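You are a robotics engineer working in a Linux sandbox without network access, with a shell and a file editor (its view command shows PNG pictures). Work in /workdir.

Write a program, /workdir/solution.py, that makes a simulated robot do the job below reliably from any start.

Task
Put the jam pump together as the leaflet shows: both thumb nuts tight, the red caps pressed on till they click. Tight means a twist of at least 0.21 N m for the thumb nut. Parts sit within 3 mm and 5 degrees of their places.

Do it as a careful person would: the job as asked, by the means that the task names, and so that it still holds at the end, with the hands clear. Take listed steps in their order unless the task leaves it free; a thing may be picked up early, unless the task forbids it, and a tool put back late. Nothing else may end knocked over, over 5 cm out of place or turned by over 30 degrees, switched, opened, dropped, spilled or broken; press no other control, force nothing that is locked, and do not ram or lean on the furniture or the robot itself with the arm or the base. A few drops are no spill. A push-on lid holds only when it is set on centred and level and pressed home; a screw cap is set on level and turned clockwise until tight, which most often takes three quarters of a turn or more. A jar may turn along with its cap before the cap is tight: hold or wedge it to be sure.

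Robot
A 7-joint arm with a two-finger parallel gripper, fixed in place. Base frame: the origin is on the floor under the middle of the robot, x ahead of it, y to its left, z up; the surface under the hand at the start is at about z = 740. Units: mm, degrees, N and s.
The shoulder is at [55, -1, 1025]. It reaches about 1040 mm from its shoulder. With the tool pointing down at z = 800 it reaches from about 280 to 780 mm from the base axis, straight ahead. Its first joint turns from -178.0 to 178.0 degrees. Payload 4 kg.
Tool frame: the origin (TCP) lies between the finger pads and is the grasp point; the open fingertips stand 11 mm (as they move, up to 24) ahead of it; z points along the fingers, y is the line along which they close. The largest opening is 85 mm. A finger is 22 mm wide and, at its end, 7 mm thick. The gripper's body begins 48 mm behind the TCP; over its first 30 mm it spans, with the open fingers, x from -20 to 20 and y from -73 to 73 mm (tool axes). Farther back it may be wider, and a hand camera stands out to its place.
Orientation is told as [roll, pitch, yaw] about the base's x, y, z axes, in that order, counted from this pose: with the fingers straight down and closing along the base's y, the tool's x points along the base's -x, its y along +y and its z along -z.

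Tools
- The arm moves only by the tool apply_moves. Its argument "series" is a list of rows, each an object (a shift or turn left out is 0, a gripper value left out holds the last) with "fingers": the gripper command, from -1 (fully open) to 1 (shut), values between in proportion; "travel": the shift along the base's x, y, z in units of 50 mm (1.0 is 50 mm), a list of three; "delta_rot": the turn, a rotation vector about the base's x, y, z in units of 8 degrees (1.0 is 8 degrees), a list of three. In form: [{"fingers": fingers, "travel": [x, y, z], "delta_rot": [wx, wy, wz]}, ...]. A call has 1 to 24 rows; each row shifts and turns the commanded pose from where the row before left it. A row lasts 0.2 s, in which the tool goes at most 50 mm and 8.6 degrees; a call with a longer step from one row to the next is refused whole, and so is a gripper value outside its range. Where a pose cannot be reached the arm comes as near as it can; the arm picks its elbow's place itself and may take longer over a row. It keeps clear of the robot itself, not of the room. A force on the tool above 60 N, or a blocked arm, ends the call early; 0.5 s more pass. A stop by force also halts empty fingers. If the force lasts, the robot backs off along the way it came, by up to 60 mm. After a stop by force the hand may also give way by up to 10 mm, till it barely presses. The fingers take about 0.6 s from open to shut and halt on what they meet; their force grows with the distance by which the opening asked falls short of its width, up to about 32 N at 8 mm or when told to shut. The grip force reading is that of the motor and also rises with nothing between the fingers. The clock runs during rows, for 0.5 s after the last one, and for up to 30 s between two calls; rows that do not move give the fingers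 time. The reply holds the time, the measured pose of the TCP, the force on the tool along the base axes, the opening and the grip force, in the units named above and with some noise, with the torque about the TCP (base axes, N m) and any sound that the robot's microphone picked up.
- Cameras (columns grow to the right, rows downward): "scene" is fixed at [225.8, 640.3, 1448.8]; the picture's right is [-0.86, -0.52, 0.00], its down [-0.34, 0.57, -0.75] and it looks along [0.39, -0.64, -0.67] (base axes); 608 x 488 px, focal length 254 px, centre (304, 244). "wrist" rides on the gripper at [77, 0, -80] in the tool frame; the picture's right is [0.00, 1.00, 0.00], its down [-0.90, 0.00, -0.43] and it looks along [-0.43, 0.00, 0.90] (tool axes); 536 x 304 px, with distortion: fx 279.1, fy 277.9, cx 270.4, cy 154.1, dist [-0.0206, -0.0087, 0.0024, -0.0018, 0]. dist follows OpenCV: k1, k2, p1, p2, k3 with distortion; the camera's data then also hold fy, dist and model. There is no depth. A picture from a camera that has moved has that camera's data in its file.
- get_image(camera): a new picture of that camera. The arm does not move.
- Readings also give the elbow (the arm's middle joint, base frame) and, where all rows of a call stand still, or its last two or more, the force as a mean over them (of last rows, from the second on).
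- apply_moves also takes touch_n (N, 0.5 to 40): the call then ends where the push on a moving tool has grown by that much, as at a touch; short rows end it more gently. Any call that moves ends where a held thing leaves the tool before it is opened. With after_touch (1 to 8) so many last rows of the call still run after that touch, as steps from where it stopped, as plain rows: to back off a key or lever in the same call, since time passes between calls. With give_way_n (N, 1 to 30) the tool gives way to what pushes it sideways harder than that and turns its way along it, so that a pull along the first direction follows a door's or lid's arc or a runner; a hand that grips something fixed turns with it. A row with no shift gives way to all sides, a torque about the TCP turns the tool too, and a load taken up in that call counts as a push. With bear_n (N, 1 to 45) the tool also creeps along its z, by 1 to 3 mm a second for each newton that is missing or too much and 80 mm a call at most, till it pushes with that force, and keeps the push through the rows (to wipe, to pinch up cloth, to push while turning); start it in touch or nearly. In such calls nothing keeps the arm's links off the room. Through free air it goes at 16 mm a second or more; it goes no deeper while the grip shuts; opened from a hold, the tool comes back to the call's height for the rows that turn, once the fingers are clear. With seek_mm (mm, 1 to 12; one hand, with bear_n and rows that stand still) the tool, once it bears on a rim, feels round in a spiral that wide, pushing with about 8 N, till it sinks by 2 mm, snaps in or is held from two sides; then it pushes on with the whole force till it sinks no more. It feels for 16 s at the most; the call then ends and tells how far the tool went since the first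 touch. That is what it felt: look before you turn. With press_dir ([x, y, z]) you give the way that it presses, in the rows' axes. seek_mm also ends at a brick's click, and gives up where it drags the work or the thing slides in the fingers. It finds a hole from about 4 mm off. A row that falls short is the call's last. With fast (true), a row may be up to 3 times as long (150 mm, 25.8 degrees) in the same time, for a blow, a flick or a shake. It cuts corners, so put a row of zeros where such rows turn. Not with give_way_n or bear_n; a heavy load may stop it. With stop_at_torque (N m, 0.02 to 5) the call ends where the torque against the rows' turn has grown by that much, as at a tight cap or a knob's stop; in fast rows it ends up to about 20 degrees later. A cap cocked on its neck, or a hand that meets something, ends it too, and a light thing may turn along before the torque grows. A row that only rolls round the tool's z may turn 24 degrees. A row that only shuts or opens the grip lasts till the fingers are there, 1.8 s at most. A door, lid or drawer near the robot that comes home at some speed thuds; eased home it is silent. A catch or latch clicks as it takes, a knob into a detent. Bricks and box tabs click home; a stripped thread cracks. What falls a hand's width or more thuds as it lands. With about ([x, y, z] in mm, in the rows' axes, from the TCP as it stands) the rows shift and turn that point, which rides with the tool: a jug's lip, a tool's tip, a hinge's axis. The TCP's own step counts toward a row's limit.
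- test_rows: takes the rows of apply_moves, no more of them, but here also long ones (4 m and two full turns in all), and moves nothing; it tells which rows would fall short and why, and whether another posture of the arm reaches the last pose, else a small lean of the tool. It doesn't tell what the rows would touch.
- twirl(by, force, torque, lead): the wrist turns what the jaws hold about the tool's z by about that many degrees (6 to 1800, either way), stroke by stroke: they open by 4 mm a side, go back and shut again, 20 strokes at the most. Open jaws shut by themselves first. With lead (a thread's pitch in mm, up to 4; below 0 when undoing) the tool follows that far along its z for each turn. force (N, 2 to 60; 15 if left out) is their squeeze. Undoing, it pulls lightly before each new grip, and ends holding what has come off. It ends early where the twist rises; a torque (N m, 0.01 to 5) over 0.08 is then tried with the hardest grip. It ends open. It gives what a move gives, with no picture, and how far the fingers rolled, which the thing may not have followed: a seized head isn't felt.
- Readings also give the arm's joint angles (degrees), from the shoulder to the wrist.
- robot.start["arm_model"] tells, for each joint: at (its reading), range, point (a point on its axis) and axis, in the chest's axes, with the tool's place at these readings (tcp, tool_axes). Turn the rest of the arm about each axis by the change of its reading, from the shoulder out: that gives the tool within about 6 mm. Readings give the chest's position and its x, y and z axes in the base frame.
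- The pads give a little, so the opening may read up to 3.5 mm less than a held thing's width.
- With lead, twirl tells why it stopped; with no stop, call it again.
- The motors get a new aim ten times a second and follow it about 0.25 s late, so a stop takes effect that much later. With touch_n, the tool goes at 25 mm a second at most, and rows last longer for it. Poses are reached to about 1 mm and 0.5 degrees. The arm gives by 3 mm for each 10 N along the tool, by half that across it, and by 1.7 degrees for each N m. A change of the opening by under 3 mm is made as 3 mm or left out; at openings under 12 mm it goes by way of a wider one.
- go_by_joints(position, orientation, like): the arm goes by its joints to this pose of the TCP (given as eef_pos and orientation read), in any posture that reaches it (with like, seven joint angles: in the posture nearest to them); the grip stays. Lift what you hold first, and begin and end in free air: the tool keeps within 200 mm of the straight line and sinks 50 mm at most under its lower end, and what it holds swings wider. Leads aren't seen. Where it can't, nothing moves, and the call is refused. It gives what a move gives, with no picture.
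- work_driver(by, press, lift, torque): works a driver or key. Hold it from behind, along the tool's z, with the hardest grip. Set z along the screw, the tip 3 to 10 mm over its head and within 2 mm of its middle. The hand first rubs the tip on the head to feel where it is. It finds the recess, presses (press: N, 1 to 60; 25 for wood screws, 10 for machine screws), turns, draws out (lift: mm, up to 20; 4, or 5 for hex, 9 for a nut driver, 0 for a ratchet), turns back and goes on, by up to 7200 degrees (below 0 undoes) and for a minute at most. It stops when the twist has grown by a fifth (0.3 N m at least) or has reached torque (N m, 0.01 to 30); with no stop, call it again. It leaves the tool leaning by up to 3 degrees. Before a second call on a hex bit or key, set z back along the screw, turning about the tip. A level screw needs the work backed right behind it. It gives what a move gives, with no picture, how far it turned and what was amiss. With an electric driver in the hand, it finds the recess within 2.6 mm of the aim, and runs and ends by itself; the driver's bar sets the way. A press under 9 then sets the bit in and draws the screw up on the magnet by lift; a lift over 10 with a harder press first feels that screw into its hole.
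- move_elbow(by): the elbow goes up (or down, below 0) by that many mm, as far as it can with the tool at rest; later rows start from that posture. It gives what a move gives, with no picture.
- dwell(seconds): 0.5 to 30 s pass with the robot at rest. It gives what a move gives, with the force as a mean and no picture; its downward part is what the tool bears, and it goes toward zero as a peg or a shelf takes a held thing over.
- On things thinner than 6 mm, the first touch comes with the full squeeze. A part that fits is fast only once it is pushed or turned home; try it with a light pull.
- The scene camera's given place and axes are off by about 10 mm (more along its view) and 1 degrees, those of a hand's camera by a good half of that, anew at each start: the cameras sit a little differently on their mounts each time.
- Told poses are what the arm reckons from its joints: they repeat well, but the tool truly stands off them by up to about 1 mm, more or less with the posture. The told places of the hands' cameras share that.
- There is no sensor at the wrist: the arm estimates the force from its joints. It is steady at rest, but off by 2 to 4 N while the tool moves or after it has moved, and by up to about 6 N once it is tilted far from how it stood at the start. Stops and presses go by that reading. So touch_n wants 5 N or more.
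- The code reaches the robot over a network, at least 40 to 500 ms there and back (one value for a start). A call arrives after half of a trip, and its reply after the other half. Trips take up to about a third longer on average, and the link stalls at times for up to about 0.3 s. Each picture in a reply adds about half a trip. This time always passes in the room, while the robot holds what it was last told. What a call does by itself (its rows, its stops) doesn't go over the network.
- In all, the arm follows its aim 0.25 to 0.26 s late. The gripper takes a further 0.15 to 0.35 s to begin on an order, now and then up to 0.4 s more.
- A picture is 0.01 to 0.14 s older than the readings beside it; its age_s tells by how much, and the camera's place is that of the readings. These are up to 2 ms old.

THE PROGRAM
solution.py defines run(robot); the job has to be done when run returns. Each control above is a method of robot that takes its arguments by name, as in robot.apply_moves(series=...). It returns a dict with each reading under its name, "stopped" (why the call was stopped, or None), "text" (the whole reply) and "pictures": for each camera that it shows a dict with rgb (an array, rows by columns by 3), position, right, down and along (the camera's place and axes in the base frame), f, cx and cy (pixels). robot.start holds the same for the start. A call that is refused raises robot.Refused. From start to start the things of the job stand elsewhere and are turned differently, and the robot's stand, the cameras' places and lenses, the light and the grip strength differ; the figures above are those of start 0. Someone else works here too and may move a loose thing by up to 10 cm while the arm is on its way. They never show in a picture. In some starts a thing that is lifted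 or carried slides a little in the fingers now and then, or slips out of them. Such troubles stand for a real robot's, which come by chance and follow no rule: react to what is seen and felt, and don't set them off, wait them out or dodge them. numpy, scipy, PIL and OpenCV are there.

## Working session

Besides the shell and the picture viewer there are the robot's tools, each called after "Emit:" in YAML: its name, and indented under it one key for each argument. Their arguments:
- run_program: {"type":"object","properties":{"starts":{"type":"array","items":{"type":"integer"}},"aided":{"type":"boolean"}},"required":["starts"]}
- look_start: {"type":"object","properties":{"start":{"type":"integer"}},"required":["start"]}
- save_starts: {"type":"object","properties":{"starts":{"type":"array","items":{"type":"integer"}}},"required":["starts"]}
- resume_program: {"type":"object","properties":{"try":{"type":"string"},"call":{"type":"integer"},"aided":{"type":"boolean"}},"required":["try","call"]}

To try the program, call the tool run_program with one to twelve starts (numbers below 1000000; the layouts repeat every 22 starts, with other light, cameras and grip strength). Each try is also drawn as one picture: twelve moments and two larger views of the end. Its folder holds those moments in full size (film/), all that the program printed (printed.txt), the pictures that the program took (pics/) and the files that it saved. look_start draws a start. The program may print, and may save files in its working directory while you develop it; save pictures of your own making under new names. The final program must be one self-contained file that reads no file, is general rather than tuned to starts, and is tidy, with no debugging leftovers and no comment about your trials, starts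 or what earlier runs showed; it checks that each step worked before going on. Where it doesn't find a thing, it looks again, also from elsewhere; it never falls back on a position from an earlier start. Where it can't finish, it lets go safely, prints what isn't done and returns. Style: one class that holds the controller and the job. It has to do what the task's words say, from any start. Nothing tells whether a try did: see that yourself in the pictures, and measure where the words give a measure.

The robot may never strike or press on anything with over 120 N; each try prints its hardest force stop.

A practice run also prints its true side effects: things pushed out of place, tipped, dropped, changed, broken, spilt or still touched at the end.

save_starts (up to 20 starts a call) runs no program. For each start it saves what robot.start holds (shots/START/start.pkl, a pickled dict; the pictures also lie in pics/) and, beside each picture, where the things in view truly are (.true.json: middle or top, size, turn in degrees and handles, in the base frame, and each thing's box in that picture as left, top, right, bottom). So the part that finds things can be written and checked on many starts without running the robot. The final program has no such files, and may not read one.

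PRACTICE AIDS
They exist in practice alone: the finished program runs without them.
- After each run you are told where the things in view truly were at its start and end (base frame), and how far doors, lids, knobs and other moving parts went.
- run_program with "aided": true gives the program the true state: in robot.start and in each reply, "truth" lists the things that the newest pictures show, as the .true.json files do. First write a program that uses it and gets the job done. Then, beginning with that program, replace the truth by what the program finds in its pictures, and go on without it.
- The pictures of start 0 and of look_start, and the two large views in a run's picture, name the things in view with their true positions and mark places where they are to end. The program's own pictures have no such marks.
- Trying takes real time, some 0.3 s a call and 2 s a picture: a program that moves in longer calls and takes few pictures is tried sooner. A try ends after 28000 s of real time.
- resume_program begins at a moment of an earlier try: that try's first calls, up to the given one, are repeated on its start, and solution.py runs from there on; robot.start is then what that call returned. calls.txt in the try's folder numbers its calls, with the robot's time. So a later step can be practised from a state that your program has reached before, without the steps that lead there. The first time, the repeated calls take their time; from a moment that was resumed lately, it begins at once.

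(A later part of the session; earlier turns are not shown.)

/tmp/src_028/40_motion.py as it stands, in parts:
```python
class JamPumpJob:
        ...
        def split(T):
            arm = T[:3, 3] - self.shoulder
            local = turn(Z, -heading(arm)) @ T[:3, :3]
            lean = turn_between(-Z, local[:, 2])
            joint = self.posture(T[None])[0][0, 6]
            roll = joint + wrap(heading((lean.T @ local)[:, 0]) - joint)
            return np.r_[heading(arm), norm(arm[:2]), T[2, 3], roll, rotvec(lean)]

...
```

Emit:
run_program:
  starts: [176,177,156,157,158,159,160,161,162,163,172,173]

```text
start 176: the program ran to its end; ended at 1248 s after 643 calls; force stops 0; side effects: none; picture: runs/028_start176/film.png
truly, at the start (base frame, mm): seat plate middle [484.0, -472.0, 759.0], turned -138.0 degrees; clamp plate middle [543.0, -538.0, 759.0], turned -138.0 degrees; yoke bar middle [403.0, -713.0, 746.0], turned 35.0 degrees; check valve middle [755.0, -224.0, 754.0], turned 62.0 degrees; cylinder middle [752.0, -351.0, 775.0], turned -7.0 degrees; piston middle [701.0, -262.0, 802.0], turned -135.0 degrees; check valve middle [671.0, -407.0, 754.0], turned -43.0 degrees; cylinder middle [541.0, -102.0, 775.0], turned 49.0 degrees; piston middle [658.0, -305.0, 802.0], turned -135.0 degrees; check valve middle [484.0, -51.0, 754.0], turned 106.0 degrees; cylinder middle [504.0, -270.0, 775.0], turned -74.0 degrees; piston middle [616.0, -347.0, 802.0], turned -135.0 degrees; rod cap middle [381.0, -264.0, 748.0], turned -4.0 degrees; rod cap middle [343.0, -360.0, 748.0], turned -65.0 degrees; rod cap middle [299.0, -480.0, 754.0], turned 64.0 degrees; thumb nut middle [59.0, -482.0, 750.0], turned -23.0 degrees
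truly, at the end (base frame, mm): seat plate middle [406.0, -407.0, 791.0], turned -135.0 degrees; clamp plate middle [407.0, -406.0, 861.0], turned -135.0 degrees; yoke bar middle [407.0, -407.0, 896.0], turned 45.0 degrees; cylinder middle [371.0, -441.0, 821.0], turned 30.0 degrees; cylinder middle [406.0, -406.0, 821.0], turned 22.0 degrees; cylinder middle [440.0, -372.0, 821.0], turned -103.0 degrees; rod cap middle [407.0, -407.0, 911.0], turned -19.0 degrees; rod cap middle [441.0, -371.0, 911.0], turned -50.0 degrees; rod cap middle [371.0, -441.0, 911.0], turned 95.0 degrees; thumb nut middle [337.0, -476.0, 876.0], turned -20.0 degrees; thumb nut middle [476.0, -337.0, 876.0], turned 76.0 degrees; plate rest middle [513.0, -505.0, 747.0], turned -138.0 degrees; parts board middle [258.0, -612.0, 743.0], turned -135.0 degrees; leaflet middle [653.0, -653.0, 873.0], turned -135.0 degrees; peg board middle [612.0, -258.0, 752.0], turned -135.0 degrees
The jam pump is together, the nuts are tight and the caps have clicked.

start 177: the program ran to its end; ended at 1316 s after 625 calls; force stops 0; side effects: none; picture: runs/028_start177/film.png
truly, at the start (base frame, mm): seat plate middle [676.0, -200.0, 759.0], turned -90.0 degrees; clamp plate middle [764.0, -200.0, 759.0], turned -90.0 degrees; yoke bar middle [799.0, -476.0, 750.0], turned 37.0 degrees; check valve middle [750.0, 94.0, 754.0], turned -101.0 degrees; cylinder middle [454.0, -171.0, 775.0], turned -155.0 degrees; piston middle [662.0, 135.0, 802.0], turned -84.0 degrees; check valve middle [451.0, -46.0, 754.0], turned -102.0 degrees; cylinder middle [758.0, -10.0, 775.0], turned -110.0 degrees; piston middle [668.0, 75.0, 802.0], turned -84.0 degrees; check valve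 middle [485.0, -232.0, 754.0], turned 147.0 degrees; cylinder middle [811.0, 73.0, 775.0], turned 77.0 degrees; piston middle [674.0, 16.0, 802.0], turned -84.0 degrees; rod cap middle [438.0, -501.0, 748.0], turned 43.0 degrees; rod cap middle [688.0, -337.0, 748.0], turned 0.0 degrees; thumb nut middle [394.0, -357.0, 750.0], turned -18.0 degrees; thumb nut middle [413.0, -422.0, 750.0], turned -29.0 degrees
truly, at the end (base frame, mm): seat plate middle [575.0, -201.0, 791.0], turned -90.0 degrees; clamp plate middle [576.0, -200.0, 861.0], turned -90.0 degrees; yoke bar middle [576.0, -201.0, 896.0], turned -90.0 degrees; cylinder middle [575.0, -151.0, 821.0], turned -156.0 degrees; cylinder middle [574.0, -201.0, 821.0], turned -95.0 degrees; cylinder middle [575.0, -250.0, 821.0], turned 2.0 degrees; rod cap middle [575.0, -201.0, 911.0], turned 73.0 degrees; rod cap middle [576.0, -250.0, 911.0], turned -120.0 degrees; rod cap middle [575.0, -151.0, 911.0], turned 16.0 degrees; thumb nut middle [575.0, -102.0, 876.0], turned -21.0 degrees; thumb nut middle [575.0, -298.0, 876.0], turned -38.0 degrees; plate rest middle [720.0, -200.0, 747.0], turned -90.0 degrees; parts board middle [663.0, -445.0, 743.0], turned -91.0 degrees; leaflet middle [924.0, -200.0, 873.0], turned -90.0 degrees
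The jam pump is together, the nuts are tight and the caps have clicked.

start 156: the program ran to its end; ended at 1208 s after 639 calls; force stops 0; side effects: none; picture: runs/028_start156/film.png
truly, at the start (base frame, mm): seat plate middle [680.0, 21.0, 759.0], turned -95.0 degrees; clamp plate middle [767.0, 13.0, 759.0], turned -95.0 degrees; yoke bar middle [552.0, -338.0, 751.0], turned -102.0 degrees; check valve middle [520.0, 32.0, 754.0], turned -83.0 degrees; cylinder middle [531.0, 376.0, 775.0], turned 38.0 degrees; piston middle [682.0, 308.0, 802.0], turned -89.0 degrees; check valve middle [420.0, 319.0, 754.0], turned 35.0 degrees; cylinder middle [413.0, 243.0, 775.0], turned 96.0 degrees; piston middle [683.0, 248.0, 802.0], turned -89.0 degrees; check valve middle [765.0, 184.0, 754.0], turned 67.0 degrees; cylinder middle [390.0, 138.0, 775.0], turned -18.0 degrees; piston middle [684.0, 188.0, 802.0], turned -89.0 degrees; rod cap middle [642.0, -324.0, 754.0], turned -15.0 degrees; rod cap middle [658.0, -143.0, 748.0], turned 68.0 degrees; rod cap middle [747.0, -326.0, 748.0], turned -86.0 degrees; thumb nut middle [766.0, -166.0, 750.0], turned -19.0 degrees
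truly, at the end (base frame, mm): seat plate middle [576.0, 0.0, 791.0], turned -90.0 degrees; clamp plate middle [575.0, -1.0, 861.0], turned -90.0 degrees; yoke bar middle [576.0, 0.0, 896.0], turned -90.0 degrees; cylinder middle [576.0, -50.0, 821.0], turned 39.0 degrees; cylinder middle [576.0, 0.0, 821.0], turned 110.0 degrees; cylinder middle [577.0, 50.0, 821.0], turned -33.0 degrees; rod cap middle [576.0, 0.0, 911.0], turned 13.0 degrees; rod cap middle [576.0, 50.0, 911.0], turned 98.0 degrees; rod cap middle [576.0, -51.0, 911.0], turned -72.0 degrees; thumb nut middle [575.0, -98.0, 876.0], turned -52.0 degrees; thumb nut middle [575.0, 98.0, 876.0], turned -171.0 degrees; plate rest middle [724.0, 17.0, 747.0], turned -95.0 degrees; parts board middle [603.0, -251.0, 743.0], turned -91.0 degrees; leaflet middle [924.0, 0.0, 873.0], turned -90.0 degrees; peg board middle [617.0, 246.0, 752.0], turned -89.0 degrees
The jam pump is together, the nuts are tight and the caps have clicked.

start 157: the program ran to its end; ended at 1340 s after 685 calls; force stops 0; side effects: none; picture: runs/028_start157/film.png
truly, at the start (base frame, mm): seat plate middle [438.0, -515.0, 759.0], turned -134.0 degrees; clamp plate middle [502.0, -575.0, 759.0], turned -134.0 degrees; yoke bar middle [-8.0, -611.0, 746.0], turned 127.0 degrees; check valve middle [622.0, -152.0, 754.0], turned 124.0 degrees; cylinder middle [678.0, -415.0, 775.0], turned -75.0 degrees; piston middle [665.0, -298.0, 802.0], turned -135.0 degrees; check valve middle [278.0, -451.0, 751.0], turned 114.0 degrees; cylinder middle [382.0, -302.0, 758.0], turned -126.0 degrees; piston middle [623.0, -340.0, 802.0], turned -135.0 degrees; check valve middle [702.0, -266.0,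 754.0], turned 126.0 degrees; cylinder middle [540.0, -289.0, 781.0], turned 62.0 degrees; piston middle [580.0, -383.0, 802.0], turned -135.0 degrees; rod cap middle [420.0, -253.0, 748.0], turned -150.0 degrees; rod cap middle [326.0, -773.0, 748.0], turned -91.0 degrees; rod cap middle [86.0, -371.0, 748.0], turned 42.0 degrees; thumb nut middle [162.0, -614.0, 756.0], turned 135.0 degrees
truly, at the end (base frame, mm): seat plate middle [370.0, -442.0, 791.0], turned -135.0 degrees; clamp plate middle [372.0, -442.0, 861.0], turned -135.0 degrees; yoke bar middle [372.0, -443.0, 896.0], turned -135.0 degrees; cylinder middle [335.0, -478.0, 821.0], turned -29.0 degrees; cylinder middle [407.0, -407.0, 821.0], turned 147.0 degrees; cylinder middle [371.0, -442.0, 821.0], turned 61.0 degrees; rod cap middle [407.0, -407.0, 912.0], turned -165.0 degrees; rod cap middle [336.0, -477.0, 911.0], turned -76.0 degrees; rod cap middle [371.0, -442.0, 911.0], turned 72.0 degrees; thumb nut middle [302.0, -511.0, 876.0], turned 121.0 degrees; thumb nut middle [440.0, -373.0, 876.0], turned -171.0 degrees; plate rest middle [470.0, -545.0, 747.0], turned -134.0 degrees; parts board middle [249.0, -655.0, 743.0], turned -127.0 degrees; leaflet middle [618.0, -689.0, 873.0], turned -135.0 degrees; peg board middle [576.0, -294.0, 752.0], turned -135.0 degrees
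While trying to fit a cylinder: the part is no longer where it was.
The jam pump is together, the nuts are tight and the caps have clicked.

start 158: the program ran to its end; ended at 1224 s after 671 calls; force stops 0; side effects: none; picture: runs/028_start158/film.png
truly, at the start (base frame, mm): seat plate middle [619.0, 69.0, 759.0], turned -88.0 degrees; clamp plate middle [707.0, 72.0, 759.0], turned -88.0 degrees; yoke bar middle [711.0, -268.0, 750.0], turned 0.0 degrees; check valve middle [699.0, 306.0, 754.0], turned -4.0 degrees; cylinder middle [702.0, 230.0, 775.0], turned 151.0 degrees; piston middle [631.0, 360.0, 802.0], turned -90.0 degrees; check valve middle [351.0, 339.0, 754.0], turned -102.0 degrees; cylinder middle [542.0, 191.0, 778.0], turned -115.0 degrees; piston middle [631.0, 300.0, 802.0], turned -90.0 degrees; check valve middle [788.0, 327.0, 754.0], turned 110.0 degrees; cylinder middle [304.0, 220.0, 775.0], turned -69.0 degrees; piston middle [631.0, 240.0, 802.0], turned -90.0 degrees; rod cap middle [550.0, -135.0, 754.0], turned -10.0 degrees; rod cap middle [313.0, -55.0, 748.0], turned 158.0 degrees; rod cap middle [600.0, -92.0, 748.0], turned 128.0 degrees; thumb nut middle [411.0, 109.0, 750.0], turned 150.0 degrees
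truly, at the end (base frame, mm): seat plate middle [525.0, 50.0, 791.0], turned -90.0 degrees; clamp plate middle [525.0, 50.0, 861.0], turned -90.0 degrees; yoke bar middle [526.0, 50.0, 896.0], turned 90.0 degrees; cylinder middle [526.0, 50.0, 821.0], turned -164.0 degrees; cylinder middle [526.0, -1.0, 821.0], turned -79.0 degrees; cylinder middle [525.0, 100.0, 821.0], turned -84.0 degrees; rod cap middle [525.0, 100.0, 912.0], turned 21.0 degrees; rod cap middle [526.0, 0.0, 912.0], turned 173.0 degrees; rod cap middle [526.0, 50.0, 911.0], turned 143.0 degrees; thumb nut middle [525.0, 148.0, 876.0], turned 130.0 degrees; thumb nut middle [525.0, -48.0, 876.0], turned -50.0 degrees; plate rest middle [663.0, 71.0, 747.0], turned -88.0 degrees; parts board middle [591.0, -207.0, 743.0], turned -96.0 degrees; leaflet middle [874.0, 50.0, 873.0], turned -90.0 degrees; peg board middle [565.0, 300.0, 752.0], turned -90.0 degrees
The jam pump is together, the nuts are tight and the caps have clicked.

start 159: the program ran to its end; ended at 1330 s after 652 calls; force stops 0; side effects: none; picture: runs/028_start159/film.png
truly, at the start (base frame, mm): seat plate middle [668.0, -76.0, 759.0], turned -90.0 degrees; clamp plate middle [756.0, -76.0, 759.0], turned -90.0 degrees; yoke bar middle [486.0, -449.0, 749.0], turned -133.0 degrees; check valve middle [449.0, 86.0, 754.0], turned 161.0 degrees; cylinder middle [411.0, -41.0, 775.0], turned -68.0 degrees; piston middle [681.0, 210.0, 802.0], turned -90.0 degrees; check valve middle [767.0, 87.0, 754.0], turned 123.0 degrees; cylinder middle [403.0, 266.0, 775.0], turned 94.0 degrees; piston middle [681.0, 150.0, 802.0], turned -90.0 degrees; check valve middle [753.0, 244.0, 754.0], turned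 116.0 degrees; cylinder middle [481.0, -15.0, 775.0], turned 176.0 degrees; piston middle [681.0, 90.0, 802.0], turned -90.0 degrees; rod cap middle [627.0, -460.0, 748.0], turned 63.0 degrees; rod cap middle [740.0, -275.0, 748.0], turned 111.0 degrees; rod cap middle [473.0, -92.0, 748.0], turned -65.0 degrees; thumb nut middle [417.0, -191.0, 750.0], turned -10.0 degrees
truly, at the end (base frame, mm): seat plate middle [575.0, -101.0, 791.0], turned -90.0 degrees; clamp plate middle [575.0, -100.0, 861.0], turned -90.0 degrees; yoke bar middle [576.0, -100.0, 896.0], turned -90.0 degrees; cylinder middle [576.0, -101.0, 821.0], turned -51.0 degrees; cylinder middle [576.0, -149.0, 821.0], turned 76.0 degrees; cylinder middle [575.0, -50.0, 821.0], turned -169.0 degrees; rod cap middle [576.0, -150.0, 911.0], turned 78.0 degrees; rod cap middle [576.0, -101.0, 911.0], turned 111.0 degrees; rod cap middle [576.0, -50.0, 912.0], turned -65.0 degrees; thumb nut middle [575.0, -198.0, 876.0], turned -42.0 degrees; thumb nut middle [575.0, -2.0, 876.0], turned -40.0 degrees; plate rest middle [712.0, -76.0, 747.0], turned -90.0 degrees; parts board middle [594.0, -331.0, 743.0], turned -95.0 degrees; leaflet middle [915.0, -77.0, 873.0], turned -91.0 degrees; peg board middle [615.0, 150.0, 752.0], turned -90.0 degrees
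While trying to fit a cylinder: the part slipped out of the fingers.
The jam pump is together, the nuts are tight and the caps have clicked.

start 160: the program ran to its end; ended at 1260 s after 710 calls; force stops 0; side effects: none; picture: runs/028_start160/film.png
truly, at the start (base frame, mm): seat plate middle [557.0, -387.0, 759.0], turned -136.0 degrees; clamp plate middle [618.0, -450.0, 759.0], turned -136.0 degrees; yoke bar middle [193.0, -587.0, 746.0], turned -37.0 degrees; check valve middle [576.0, -1.0, 754.0], turned -84.0 degrees; cylinder middle [885.0, -119.0, 775.0], turned 16.0 degrees; piston middle [807.0, -156.0, 802.0], turned -135.0 degrees; check valve middle [538.0, -49.0, 754.0], turned 60.0 degrees; cylinder middle [659.0, 74.0, 775.0], turned -144.0 degrees; piston middle [764.0, -199.0, 802.0], turned -135.0 degrees; check valve middle [323.0, -230.0, 754.0], turned 113.0 degrees; cylinder middle [749.0, 17.0, 775.0], turned 106.0 degrees; piston middle [722.0, -241.0, 802.0], turned -135.0 degrees; rod cap middle [361.0, -338.0, 748.0], turned 145.0 degrees; rod cap middle [266.0, -383.0, 748.0], turned -157.0 degrees; thumb nut middle [336.0, -528.0, 756.0], turned 177.0 degrees; thumb nut middle [212.0, -247.0, 750.0], turned 19.0 degrees
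truly, at the end (base frame, mm): seat plate middle [511.0, -301.0, 791.0], turned -135.0 degrees; clamp plate middle [513.0, -301.0, 861.0], turned -135.0 degrees; yoke bar middle [512.0, -300.0, 896.0], turned 46.0 degrees; cylinder middle [477.0, -336.0, 821.0], turned -74.0 degrees; cylinder middle [547.0, -264.0, 821.0], turned 166.0 degrees; cylinder middle [512.0, -300.0, 821.0], turned 45.0 degrees; rod cap middle [547.0, -265.0, 911.0], turned 163.0 degrees; rod cap middle [477.0, -336.0, 911.0], turned -35.0 degrees; rod cap middle [512.0, -300.0, 912.0], turned -127.0 degrees; thumb nut middle [443.0, -370.0, 876.0], turned 98.0 degrees; thumb nut middle [582.0, -231.0, 876.0], turned -3.0 degrees; plate rest middle [588.0, -419.0, 747.0], turned -136.0 degrees; parts board middle [369.0, -504.0, 743.0], turned -132.0 degrees; leaflet middle [759.0, -547.0, 873.0], turned -135.0 degrees; peg board middle [718.0, -152.0, 752.0], turned -135.0 degrees
While trying to fit a thumb nut: the part slipped out of the fingers.
While trying to fit a thumb nut: the part slipped out of the fingers.
The jam pump is together, the nuts are tight and the caps have clicked.

start 161: the program ran to its end; ended at 1330 s after 688 calls; force stops 0; side effects: wj green tube b was pushed out of place; picture: runs/028_start161/film.png
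truly, at the start (base frame, mm): seat plate middle [560.0, -396.0, 759.0], turned -131.0 degrees; clamp plate middle [626.0, -454.0, 759.0], turned -131.0 degrees; yoke bar middle [163.0, -378.0, 746.0], turned -125.0 degrees; check valve middle [401.0, -306.0, 754.0], turned 83.0 degrees; cylinder middle [723.0, -34.0, 775.0], turned -5.0 degrees; piston middle [771.0, -192.0, 802.0], turned -135.0 degrees; check valve middle [810.0, -267.0, 754.0], turned 14.0 degrees; cylinder middle [549.0, -32.0, 775.0], turned 0.0 degrees; piston middle [729.0, -234.0, 802.0], turned -135.0 degrees; check valve middle [702.0, -196.0, 760.0], turned -32.0 degrees; cylinder middle [454.0, -176.0, 775.0], turned -143.0 degrees; piston middle [687.0, -277.0, 802.0], turned -135.0 degrees; rod cap middle [408.0, -621.0, 754.0], turned -11.0 degrees; rod cap middle [388.0, -371.0, 754.0], turned 14.0 degrees; rod cap middle [471.0, -644.0, 748.0], turned -99.0 degrees; thumb nut middle [155.0, -565.0, 750.0], turned -33.0 degrees
truly, at the end (base frame, mm): seat plate middle [478.0, -336.0, 791.0], turned -135.0 degrees; clamp plate middle [477.0, -336.0, 861.0], turned -135.0 degrees; yoke bar middle [478.0, -336.0, 896.0], turned -135.0 degrees; cylinder middle [444.0, -372.0, 821.0], turned -123.0 degrees; cylinder middle [478.0, -335.0, 821.0], turned -45.0 degrees; cylinder middle [514.0, -300.0, 821.0], turned -154.0 degrees; rod cap middle [514.0, -300.0, 911.0], turned 4.0 degrees; rod cap middle [443.0, -371.0, 911.0], turned -30.0 degrees; rod cap middle [478.0, -336.0, 911.0], turned -85.0 degrees; thumb nut middle [408.0, -405.0, 876.0], turned -46.0 degrees; thumb nut middle [547.0, -267.0, 876.0], turned 124.0 degrees; plate rest middle [593.0, -425.0, 747.0],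 turned -131.0 degrees; parts board middle [352.0, -537.0, 743.0], turned -122.0 degrees; leaflet middle [724.0, -583.0, 873.0], turned -135.0 degrees; peg board middle [682.0, -188.0, 752.0], turned -135.0 degrees
While trying to fit a cylinder: the part slipped out of the fingers.
While trying to fit a yoke bar: the part is no longer where it was.
The jam pump is together, the nuts are tight and the caps have clicked.

start 162: the program ran to its end; ended at 1138 s after 633 calls; force stops 0; side effects: none; picture: runs/028_start162/film.png
truly, at the start (base frame, mm): seat plate middle [618.0, -352.0, 759.0], turned -90.0 degrees; clamp plate middle [706.0, -352.0, 759.0], turned -90.0 degrees; yoke bar middle [679.0, -590.0, 751.0], turned -26.0 degrees; check valve middle [720.0, -198.0, 754.0], turned 36.0 degrees; cylinder middle [366.0, -78.0, 775.0], turned -45.0 degrees; piston middle [631.0, -40.0, 802.0], turned -90.0 degrees; check valve middle [722.0, -55.0, 754.0], turned 46.0 degrees; cylinder middle [375.0, -363.0, 775.0], turned -115.0 degrees; piston middle [631.0, -100.0, 802.0], turned -90.0 degrees; check valve middle [552.0, -218.0, 760.0], turned 130.0 degrees; cylinder middle [358.0, -274.0, 775.0], turned 164.0 degrees; piston middle [631.0, -160.0, 802.0], turned -90.0 degrees; rod cap middle [433.0, -292.0, 748.0], turned -96.0 degrees; rod cap middle [395.0, -456.0, 748.0], turned -19.0 degrees; rod cap middle [331.0, -478.0, 748.0], turned -28.0 degrees; thumb nut middle [336.0, -562.0, 750.0], turned -58.0 degrees
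truly, at the end (base frame, mm): seat plate middle [525.0, -350.0, 791.0], turned -90.0 degrees; clamp plate middle [525.0, -351.0, 861.0], turned -90.0 degrees; yoke bar middle [526.0, -351.0, 896.0], turned -90.0 degrees; cylinder middle [525.0, -399.0, 821.0], turned -45.0 degrees; piston middle [525.0, -400.0, 854.0], turned -121.0 degrees; cylinder middle [524.0, -300.0, 821.0], turned -86.0 degrees; piston middle [525.0, -351.0, 854.0], turned -120.0 degrees; cylinder middle [524.0, -351.0, 821.0], turned -165.0 degrees; piston middle [525.0, -301.0, 854.0], turned -105.0 degrees; rod cap middle [525.0, -301.0, 911.0], turned -96.0 degrees; rod cap middle [525.0, -352.0, 911.0], turned -4.0 degrees; rod cap middle [525.0, -400.0, 911.0], turned -14.0 degrees; thumb nut middle [525.0, -252.0, 876.0], turned -51.0 degrees; thumb nut middle [525.0, -448.0, 876.0], turned 143.0 degrees; plate rest middle [662.0, -352.0, 747.0], turned -90.0 degrees; parts board middle [567.0, -597.0, 743.0], turned -89.0 degrees
The jam pump is together, the nuts are tight and the caps have clicked.

start 163: the program ran to its end; ended at 1183 s after 659 calls; force stops 0; side effects: none; picture: runs/028_start163/film.png
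truly, at the start (base frame, mm): seat plate middle [631.0, 132.0, 759.0], turned -94.0 degrees; clamp plate middle [719.0, 125.0, 759.0], turned -94.0 degrees; yoke bar middle [705.0, -70.0, 750.0], turned 140.0 degrees; check valve middle [383.0, 264.0, 754.0], turned -134.0 degrees; cylinder middle [719.0, 310.0, 775.0], turned -70.0 degrees; piston middle [617.0, 452.0, 802.0], turned -93.0 degrees; check valve middle [436.0, 127.0, 754.0], turned 110.0 degrees; cylinder middle [729.0, 463.0, 775.0], turned 96.0 degrees; piston middle [614.0, 392.0, 802.0], turned -93.0 degrees; check valve middle [480.0, 398.0, 763.0], turned -70.0 degrees; cylinder middle [391.0, 324.0, 775.0], turned -59.0 degrees; piston middle [611.0, 332.0, 802.0], turned -93.0 degrees; rod cap middle [609.0, -98.0, 754.0], turned -21.0 degrees; rod cap middle [393.0, 163.0, 748.0], turned -78.0 degrees; rod cap middle [510.0, -1.0, 748.0], turned -130.0 degrees; thumb nut middle [390.0, -53.0, 750.0], turned 72.0 degrees
truly, at the end (base frame, mm): seat plate middle [525.0, 149.0, 791.0], turned -90.0 degrees; clamp plate middle [525.0, 149.0, 861.0], turned -90.0 degrees; yoke bar middle [526.0, 149.0, 896.0], turned 90.0 degrees; cylinder middle [524.0, 150.0, 821.0], turned -70.0 degrees; cylinder middle [525.0, 99.0, 821.0], turned 140.0 degrees; cylinder middle [524.0, 199.0, 821.0], turned -67.0 degrees; rod cap middle [525.0, 100.0, 911.0], turned -2.0 degrees; rod cap middle [525.0, 199.0, 911.0], turned -78.0 degrees; rod cap middle [525.0, 150.0, 912.0], turned -84.0 degrees; thumb nut middle [525.0, 52.0, 876.0], turned 39.0 degrees; thumb nut middle [525.0, 248.0, 876.0], turned 18.0 degrees; plate rest middle [675.0, 128.0, 747.0], turned -94.0 degrees; parts board middle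 [565.0, -100.0, 743.0], turned -90.0 degrees; leaflet middle [874.0, 150.0, 873.0], turned -90.0 degrees; peg board middle [548.0, 395.0, 752.0], turned -93.0 degrees
While trying to fit a check valve: the fingers did not close on the part.
The jam pump is together, the nuts are tight and the caps have clicked.

start 172: the program ran to its end; ended at 1306 s after 717 calls; force stops 0; side effects: none; picture: runs/028_start172/film.png
truly, at the start (base frame, mm): seat plate middle [626.0, 0.0, 759.0], turned -90.0 degrees; clamp plate middle [714.0, 0.0, 759.0], turned -90.0 degrees; yoke bar middle [686.0, -204.0, 752.0], turned 137.0 degrees; check valve middle [526.0, 398.0, 754.0], turned -119.0 degrees; cylinder middle [589.0, 171.0, 764.0], turned -17.0 degrees; piston middle [631.0, 310.0, 802.0], turned -90.0 degrees; check valve middle [578.0, 374.0, 754.0], turned -107.0 degrees; cylinder middle [387.0, 268.0, 775.0], turned 141.0 degrees; piston middle [631.0, 250.0, 802.0], turned -90.0 degrees; check valve middle [714.0, 315.0, 754.0], turned -13.0 degrees; cylinder middle [426.0, 123.0, 757.0], turned 86.0 degrees; piston middle [633.0, 191.0, 802.0], turned -87.0 degrees; rod cap middle [375.0, -51.0, 748.0], turned 43.0 degrees; thumb nut middle [493.0, -201.0, 753.0], turned 31.0 degrees; thumb nut middle [703.0, -352.0, 750.0], turned -137.0 degrees; peg board middle [565.0, 250.0, 752.0], turned -90.0 degrees
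truly, at the end (base frame, mm): seat plate middle [526.0, 1.0, 791.0], turned -90.0 degrees; clamp plate middle [526.0, 0.0, 861.0], turned -90.0 degrees; yoke bar middle [526.0, 1.0, 896.0], turned 90.0 degrees; cylinder middle [525.0, 2.0, 821.0], turned 148.0 degrees; cylinder middle [525.0, -49.0, 821.0], turned 96.0 degrees; cylinder middle [525.0, 50.0, 821.0], turned 104.0 degrees; rod cap middle [526.0, 1.0, 911.0], turned 119.0 degrees; rod cap middle [526.0, 50.0, 911.0], turned 58.0 degrees; rod cap middle [525.0, -49.0, 911.0], turned -146.0 degrees; thumb nut middle [525.0, 98.0, 876.0], turned 143.0 degrees; thumb nut middle [525.0, -98.0, 876.0], turned -161.0 degrees; plate rest middle [670.0, 0.0, 747.0], turned -90.0 degrees; parts board middle [597.0, -269.0, 743.0], turned -80.0 degrees; leaflet middle [866.0, -66.0, 873.0], turned -89.0 degrees; peg board middle [565.0, 250.0, 752.0], turned -90.0 degrees
The jam pump is together, the nuts are tight and the caps have clicked.

start 173: the program ran to its end; ended at 1340 s after 704 calls; force stops 0; side effects: none; picture: runs/028_start173/film.png
truly, at the start (base frame, mm): seat plate middle [407.0, -549.0, 759.0], turned -135.0 degrees; clamp plate middle [469.0, -611.0, 759.0], turned -135.0 degrees; yoke bar middle [99.0, -830.0, 746.0], turned 166.0 degrees; check valve middle [284.0, -303.0, 754.0], turned -14.0 degrees; cylinder middle [588.0, -457.0, 775.0], turned 80.0 degrees; piston middle [622.0, -320.0, 802.0], turned -149.0 degrees; check valve middle [542.0, -238.0, 760.0], turned 44.0 degrees; cylinder middle [631.0, -187.0, 757.0], turned 121.0 degrees; piston middle [570.0, -351.0, 802.0], turned -149.0 degrees; check valve middle [635.0, -408.0, 754.0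], turned -119.0 degrees; cylinder middle [715.0, -442.0, 775.0], turned -49.0 degrees; piston middle [519.0, -382.0, 802.0], turned -149.0 degrees; rod cap middle [296.0, -599.0, 749.0], turned 45.0 degrees; rod cap middle [255.0, -487.0, 751.0], turned 87.0 degrees; rod cap middle [67.0, -666.0, 751.0], turned 170.0 degrees; thumb nut middle [88.0, -502.0, 750.0], turned -37.0 degrees
truly, at the end (base frame, mm): seat plate middle [336.0, -477.0, 791.0], turned -135.0 degrees; clamp plate middle [335.0, -478.0, 861.0], turned -135.0 degrees; yoke bar middle [335.0, -477.0, 896.0], turned -134.0 degrees; cylinder middle [371.0, -442.0, 821.0], turned 66.0 degrees; cylinder middle [336.0, -477.0, 821.0], turned -30.0 degrees; cylinder middle [301.0, -512.0, 821.0], turned -1.0 degrees; rod cap middle [335.0, -477.0, 911.0], turned 111.0 degrees; rod cap middle [371.0, -442.0, 911.0], turned -164.0 degrees; rod cap middle [301.0, -512.0, 911.0], turned -132.0 degrees; thumb nut middle [266.0, -547.0, 876.0], turned -44.0 degrees; thumb nut middle [405.0, -408.0, 876.0], turned 55.0 degrees; plate rest middle [438.0, -580.0, 747.0], turned -135.0 degrees; parts board middle [181.0, -713.0, 743.0], turned -139.0 degrees; leaflet middle [582.0, -724.0, 873.0], turned -135.0 degrees
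While trying to fit a cylinder: the part is no longer where it was.
The jam pump is together, the nuts are tight and the caps have clicked.
```

```bash
cd /workdir; ls runs/028_start161 runs/028_start161/film; ls runs/028_start161/pics | head -5; ls runs/028_start161/pics | wc -l; head -c 1500 runs/028_start161/calls.txt; cat runs/028_start161/printed.txt
```

```text
runs/028_start161:
calls.txt
film
film.png
pics
printed.txt
solution.py

runs/028_start161/film:
00_0s.png
01_46s.png
02_108s.png
03_169s.png
04_244s.png
05_345s.png
06_426s.png
07_591s.png
08_819s.png
09_1069s.png
10_1187s.png
11_1330s.png
000_scene.json
000_scene.png
000_wrist.json
000_wrist.png
004_wrist.json
320
1 7.7 s go_by_joints
2 9.4 s apply_moves
3 9.7 s get_image
4 12.5 s apply_moves
5 12.8 s get_image
6 14.9 s apply_moves
7 15.1 s get_image
8 17.7 s apply_moves
9 17.9 s get_image
10 20.4 s apply_moves
11 20.6 s get_image
12 23.0 s apply_moves
13 23.2 s get_image
14 25.3 s apply_moves
15 25.6 s get_image
16 27.9 s apply_moves
17 28.1 s get_image
18 30.6 s apply_moves
19 30.9 s get_image
20 46.1 s apply_moves
21 47.8 s apply_moves
22 49.2 s apply_moves
23 50.1 s apply_moves
24 84.3 s apply_moves
25 84.6 s get_image
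26 89.3 s apply_moves
27 89.6 s get_image
28 102.4 s apply_moves
29 102.7 s get_image
30 105.2 s apply_moves
31 106.2 s apply_moves
32 107.1 s apply_moves
33 108.5 s apply_moves
34 108.7 s get_image
35 110.7 s apply_moves
36 113.9 s apply_moves
37 114.2 s get_image
38 115.3 s apply_moves
39 117.5 s apply_moves
40 118.8 s apply_moves
41 120.2 s apply_moves
42 125.2 s apply_moves
43 125.5 s get_image
44 129.6 s apply_moves
45 129.9 s get_image
46 139.5 s apply_moves
47 139.8 s get_image
48 142.3 s apply_moves
49 143.3 s apply_moves
50 145.3 s apply_moves
51 145.6 s get_image
52 147.6 s apply_moves
53 150.2 s apply_moves
54 150.5 s get_image
55 151.8 s apply_moves
56 152.7 s apply_moves
57 153.7 s apply_moves
58 154.6 s apply_moves
59 155.8 s apply_moves
60 161.3 s apply_moves
61 162.3 s apply_moves
62 162.5 s get_image
63 163.9 s apply_moves
64 169.5 s apply_moves
65 170.4 s apply_moves
66 170.7 s get_image
67 174.7 s apply_moves
68 175.9 s apply_moves
69 177.0 s applyWhile trying to fit a cylinder: the part slipped out of the fingers.
While trying to fit a yoke bar: the part is no longer where it was.
The jam pump is together, the nuts are tight and the caps have clicked.
```

View /workdir/runs/028_start161/film.png

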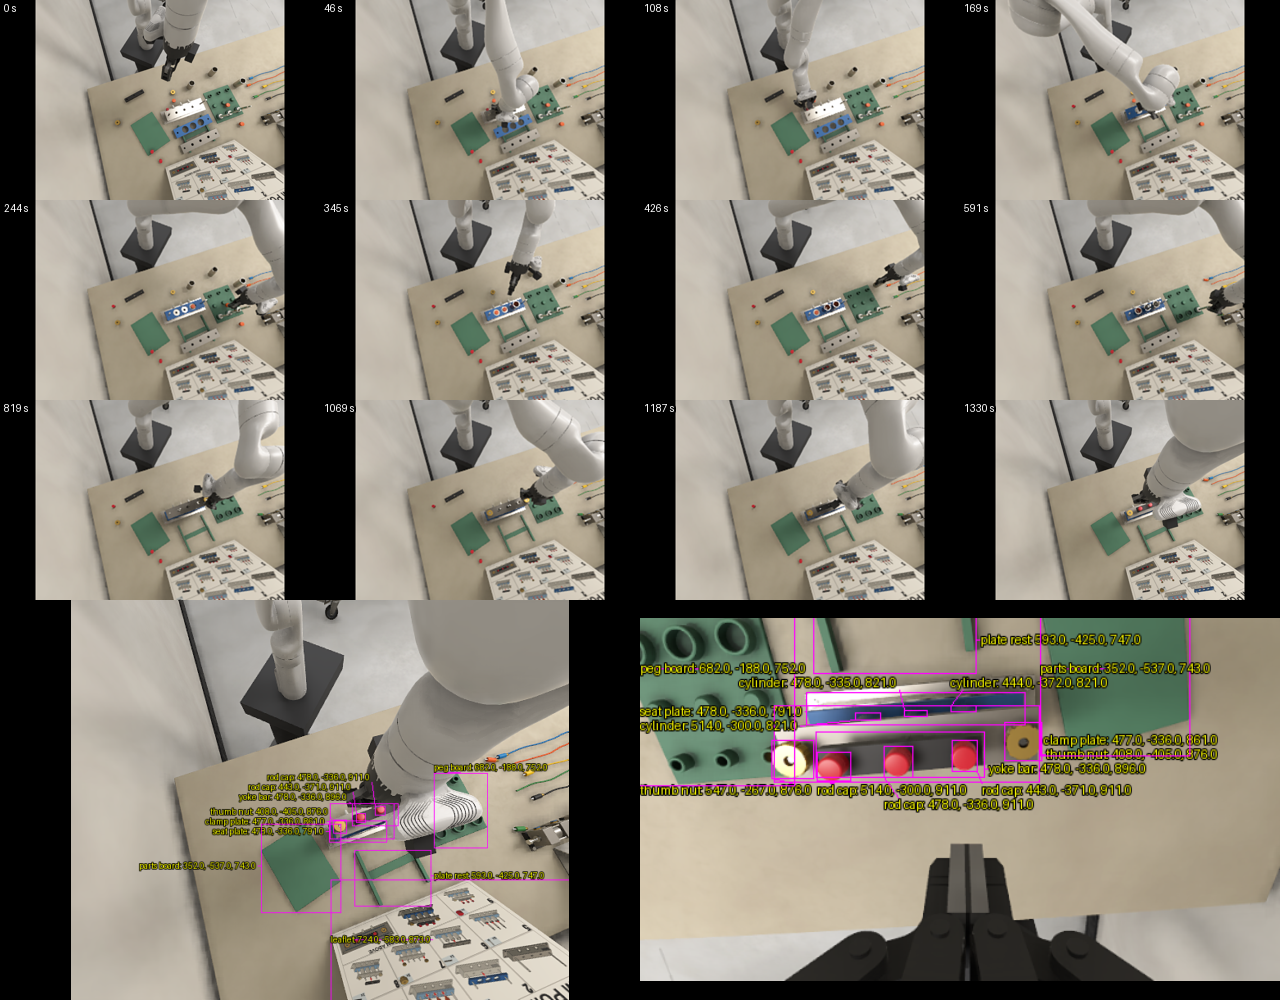

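```bash
cd /workdir/runs/028_start161 && awk '$2>335 && $2<500 && /get_image/{printf "%s(%s) ",$1,$2}' calls.txt; echo; cat pics/004_wrist.json; echo; cat > /tmp/w.py <<'EOF'
import sys,cv2,numpy as np,glob,re
run,a,b=sys.argv[1],float(sys.argv[2]),float(sys.argv[3]); sc=float(sys.argv[4]) if len(sys.argv)>4 else 0.75; cols=int(sys.argv[5]) if len(sys.argv)>5 else 4
d='/workdir/runs/'+run; ims=[]
for l in open(d+'/calls.txt'):
    w=l.split()
    if w[3]=='get_image' and a<=float(w[1])<=b:
        im=cv2.imread(f'{d}/pics/{int(w[0])+1:03d}_wrist.png'); im=cv2.resize(im,None,fx=sc,fy=sc,interpolation=cv2.INTER_AREA if sc<1 else cv2.INTER_CUBIC)
        cv2.putText(im,f'{w[0]} {w[1]}s',(3,14),0,0.5,(0,255,255),1); ims.append(im)
while len(ims)%cols: ims.append(ims[0]*0)
cv2.imwrite('/tmp/a.png',np.vstack([np.hstack(ims[i:i+cols]) for i in range(0,len(ims),cols)]))
EOF
python3 /tmp/w.py 028_start161 370 475
```

```text
161(340.3) 163(345.1) 165(349.6) 167(354.6) 169(359.0) 171(361.4) 173(363.9) 175(366.8) 177(371.6) 179(378.6) 184(385.2) 187(391.9) 195(400.0) 197(404.2) 199(409.1) 201(413.5) 203(420.7) 207(426.4) 211(433.8) 213(435.9) 215(438.3) 217(445.1) 219(450.1) 221(456.5) 228(464.7) 232(474.9) 240(483.2) 243(491.0) 245(495.8) 247(499.7) 
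{"position": [457.3, -312.7, 1208.1], "right": [-0.6163, -0.7875, -0.0013], "down": [-0.785, 0.6146, -0.0787], "along": [0.0628, -0.0476, -0.9969], "f": 279.1, "cx": 270.4, "cy": 154.1, "fy": 277.9, "dist": [-0.0206, -0.0087, 0.0024, -0.0018, 0], "model": "radial", "age_s": 0.032}[ WARN:0@0.011] global loadsave.cpp:275 findDecoder imread_('/workdir/runs/028_start161/pics/178_wrist.png'): can't open/read file: check file path/integrity
Traceback (most recent call last):
  File "/tmp/w.py", line 7, in <module>
    im=cv2.imread(f'{d}/pics/{int(w[0])+1:03d}_wrist.png'); im=cv2.resize(im,None,fx=sc,fy=sc,interpolation=cv2.INTER_AREA if sc<1 else cv2.INTER_CUBIC)
                                                               ~~~~~~~~~~^^^^^^^^^^^^^^^^^^^^^^^^^^^^^^^^^^^^^^^^^^^^^^^^^^^^^^^^^^^^^^^^^^^^^^^^^^^^^^^
cv2.error: OpenCV(4.12.0) /io/opencv/modules/imgproc/src/resize.cpp:4208: error: (-215:Assertion failed) !ssize.empty() in function 'resize'
```

View /tmp/a.png

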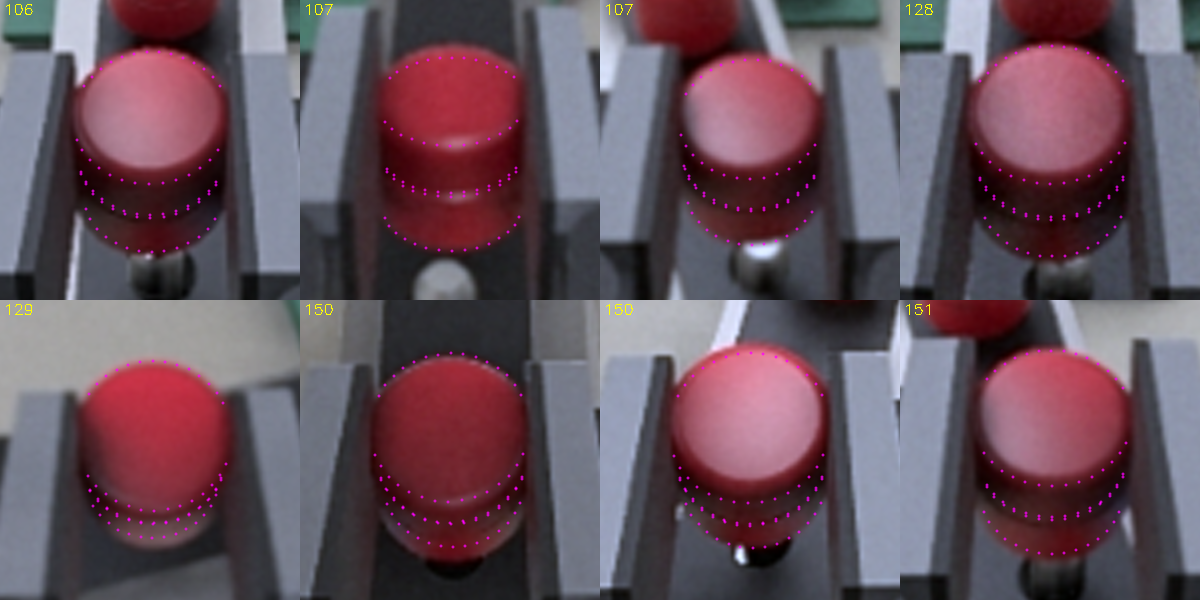

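```bash
cd /workdir/runs/028_start161 && cat > /tmp/w.py <<'EOF'
import sys,cv2,numpy as np,glob,re
run,a,b=sys.argv[1],float(sys.argv[2]),float(sys.argv[3]); sc=float(sys.argv[4]) if len(sys.argv)>4 else 0.75; cols=int(sys.argv[5]) if len(sys.argv)>5 else 4
d='/workdir/runs/'+run; ims=[]
F=sorted(glob.glob(d+'/pics/*_wrist.png'),key=lambda f:int(f.split('/')[-1].split('_')[0]))[1:]
L=[l.split() for l in open(d+'/calls.txt') if 'get_image' in l]; print(len(F),len(L))
for f,w in zip(F,L):
    if a<=float(w[1])<=b:
        im=cv2.imread(f); im=cv2.resize(im,None,fx=sc,fy=sc,interpolation=cv2.INTER_AREA if sc<1 else cv2.INTER_CUBIC)
        cv2.putText(im,f'{w[0]} {w[1]}s {f[-13:-10]}',(3,14),0,0.5,(0,255,255),1); ims.append(im)
while len(ims)%cols: ims.append(ims[0]*0)
cv2.imwrite('/tmp/a.png',np.vstack([np.hstack(ims[i:i+cols]) for i in range(0,len(ims),cols)]))
EOF
python3 /tmp/w.py 028_start161 370 475
```

```text
158 158
```

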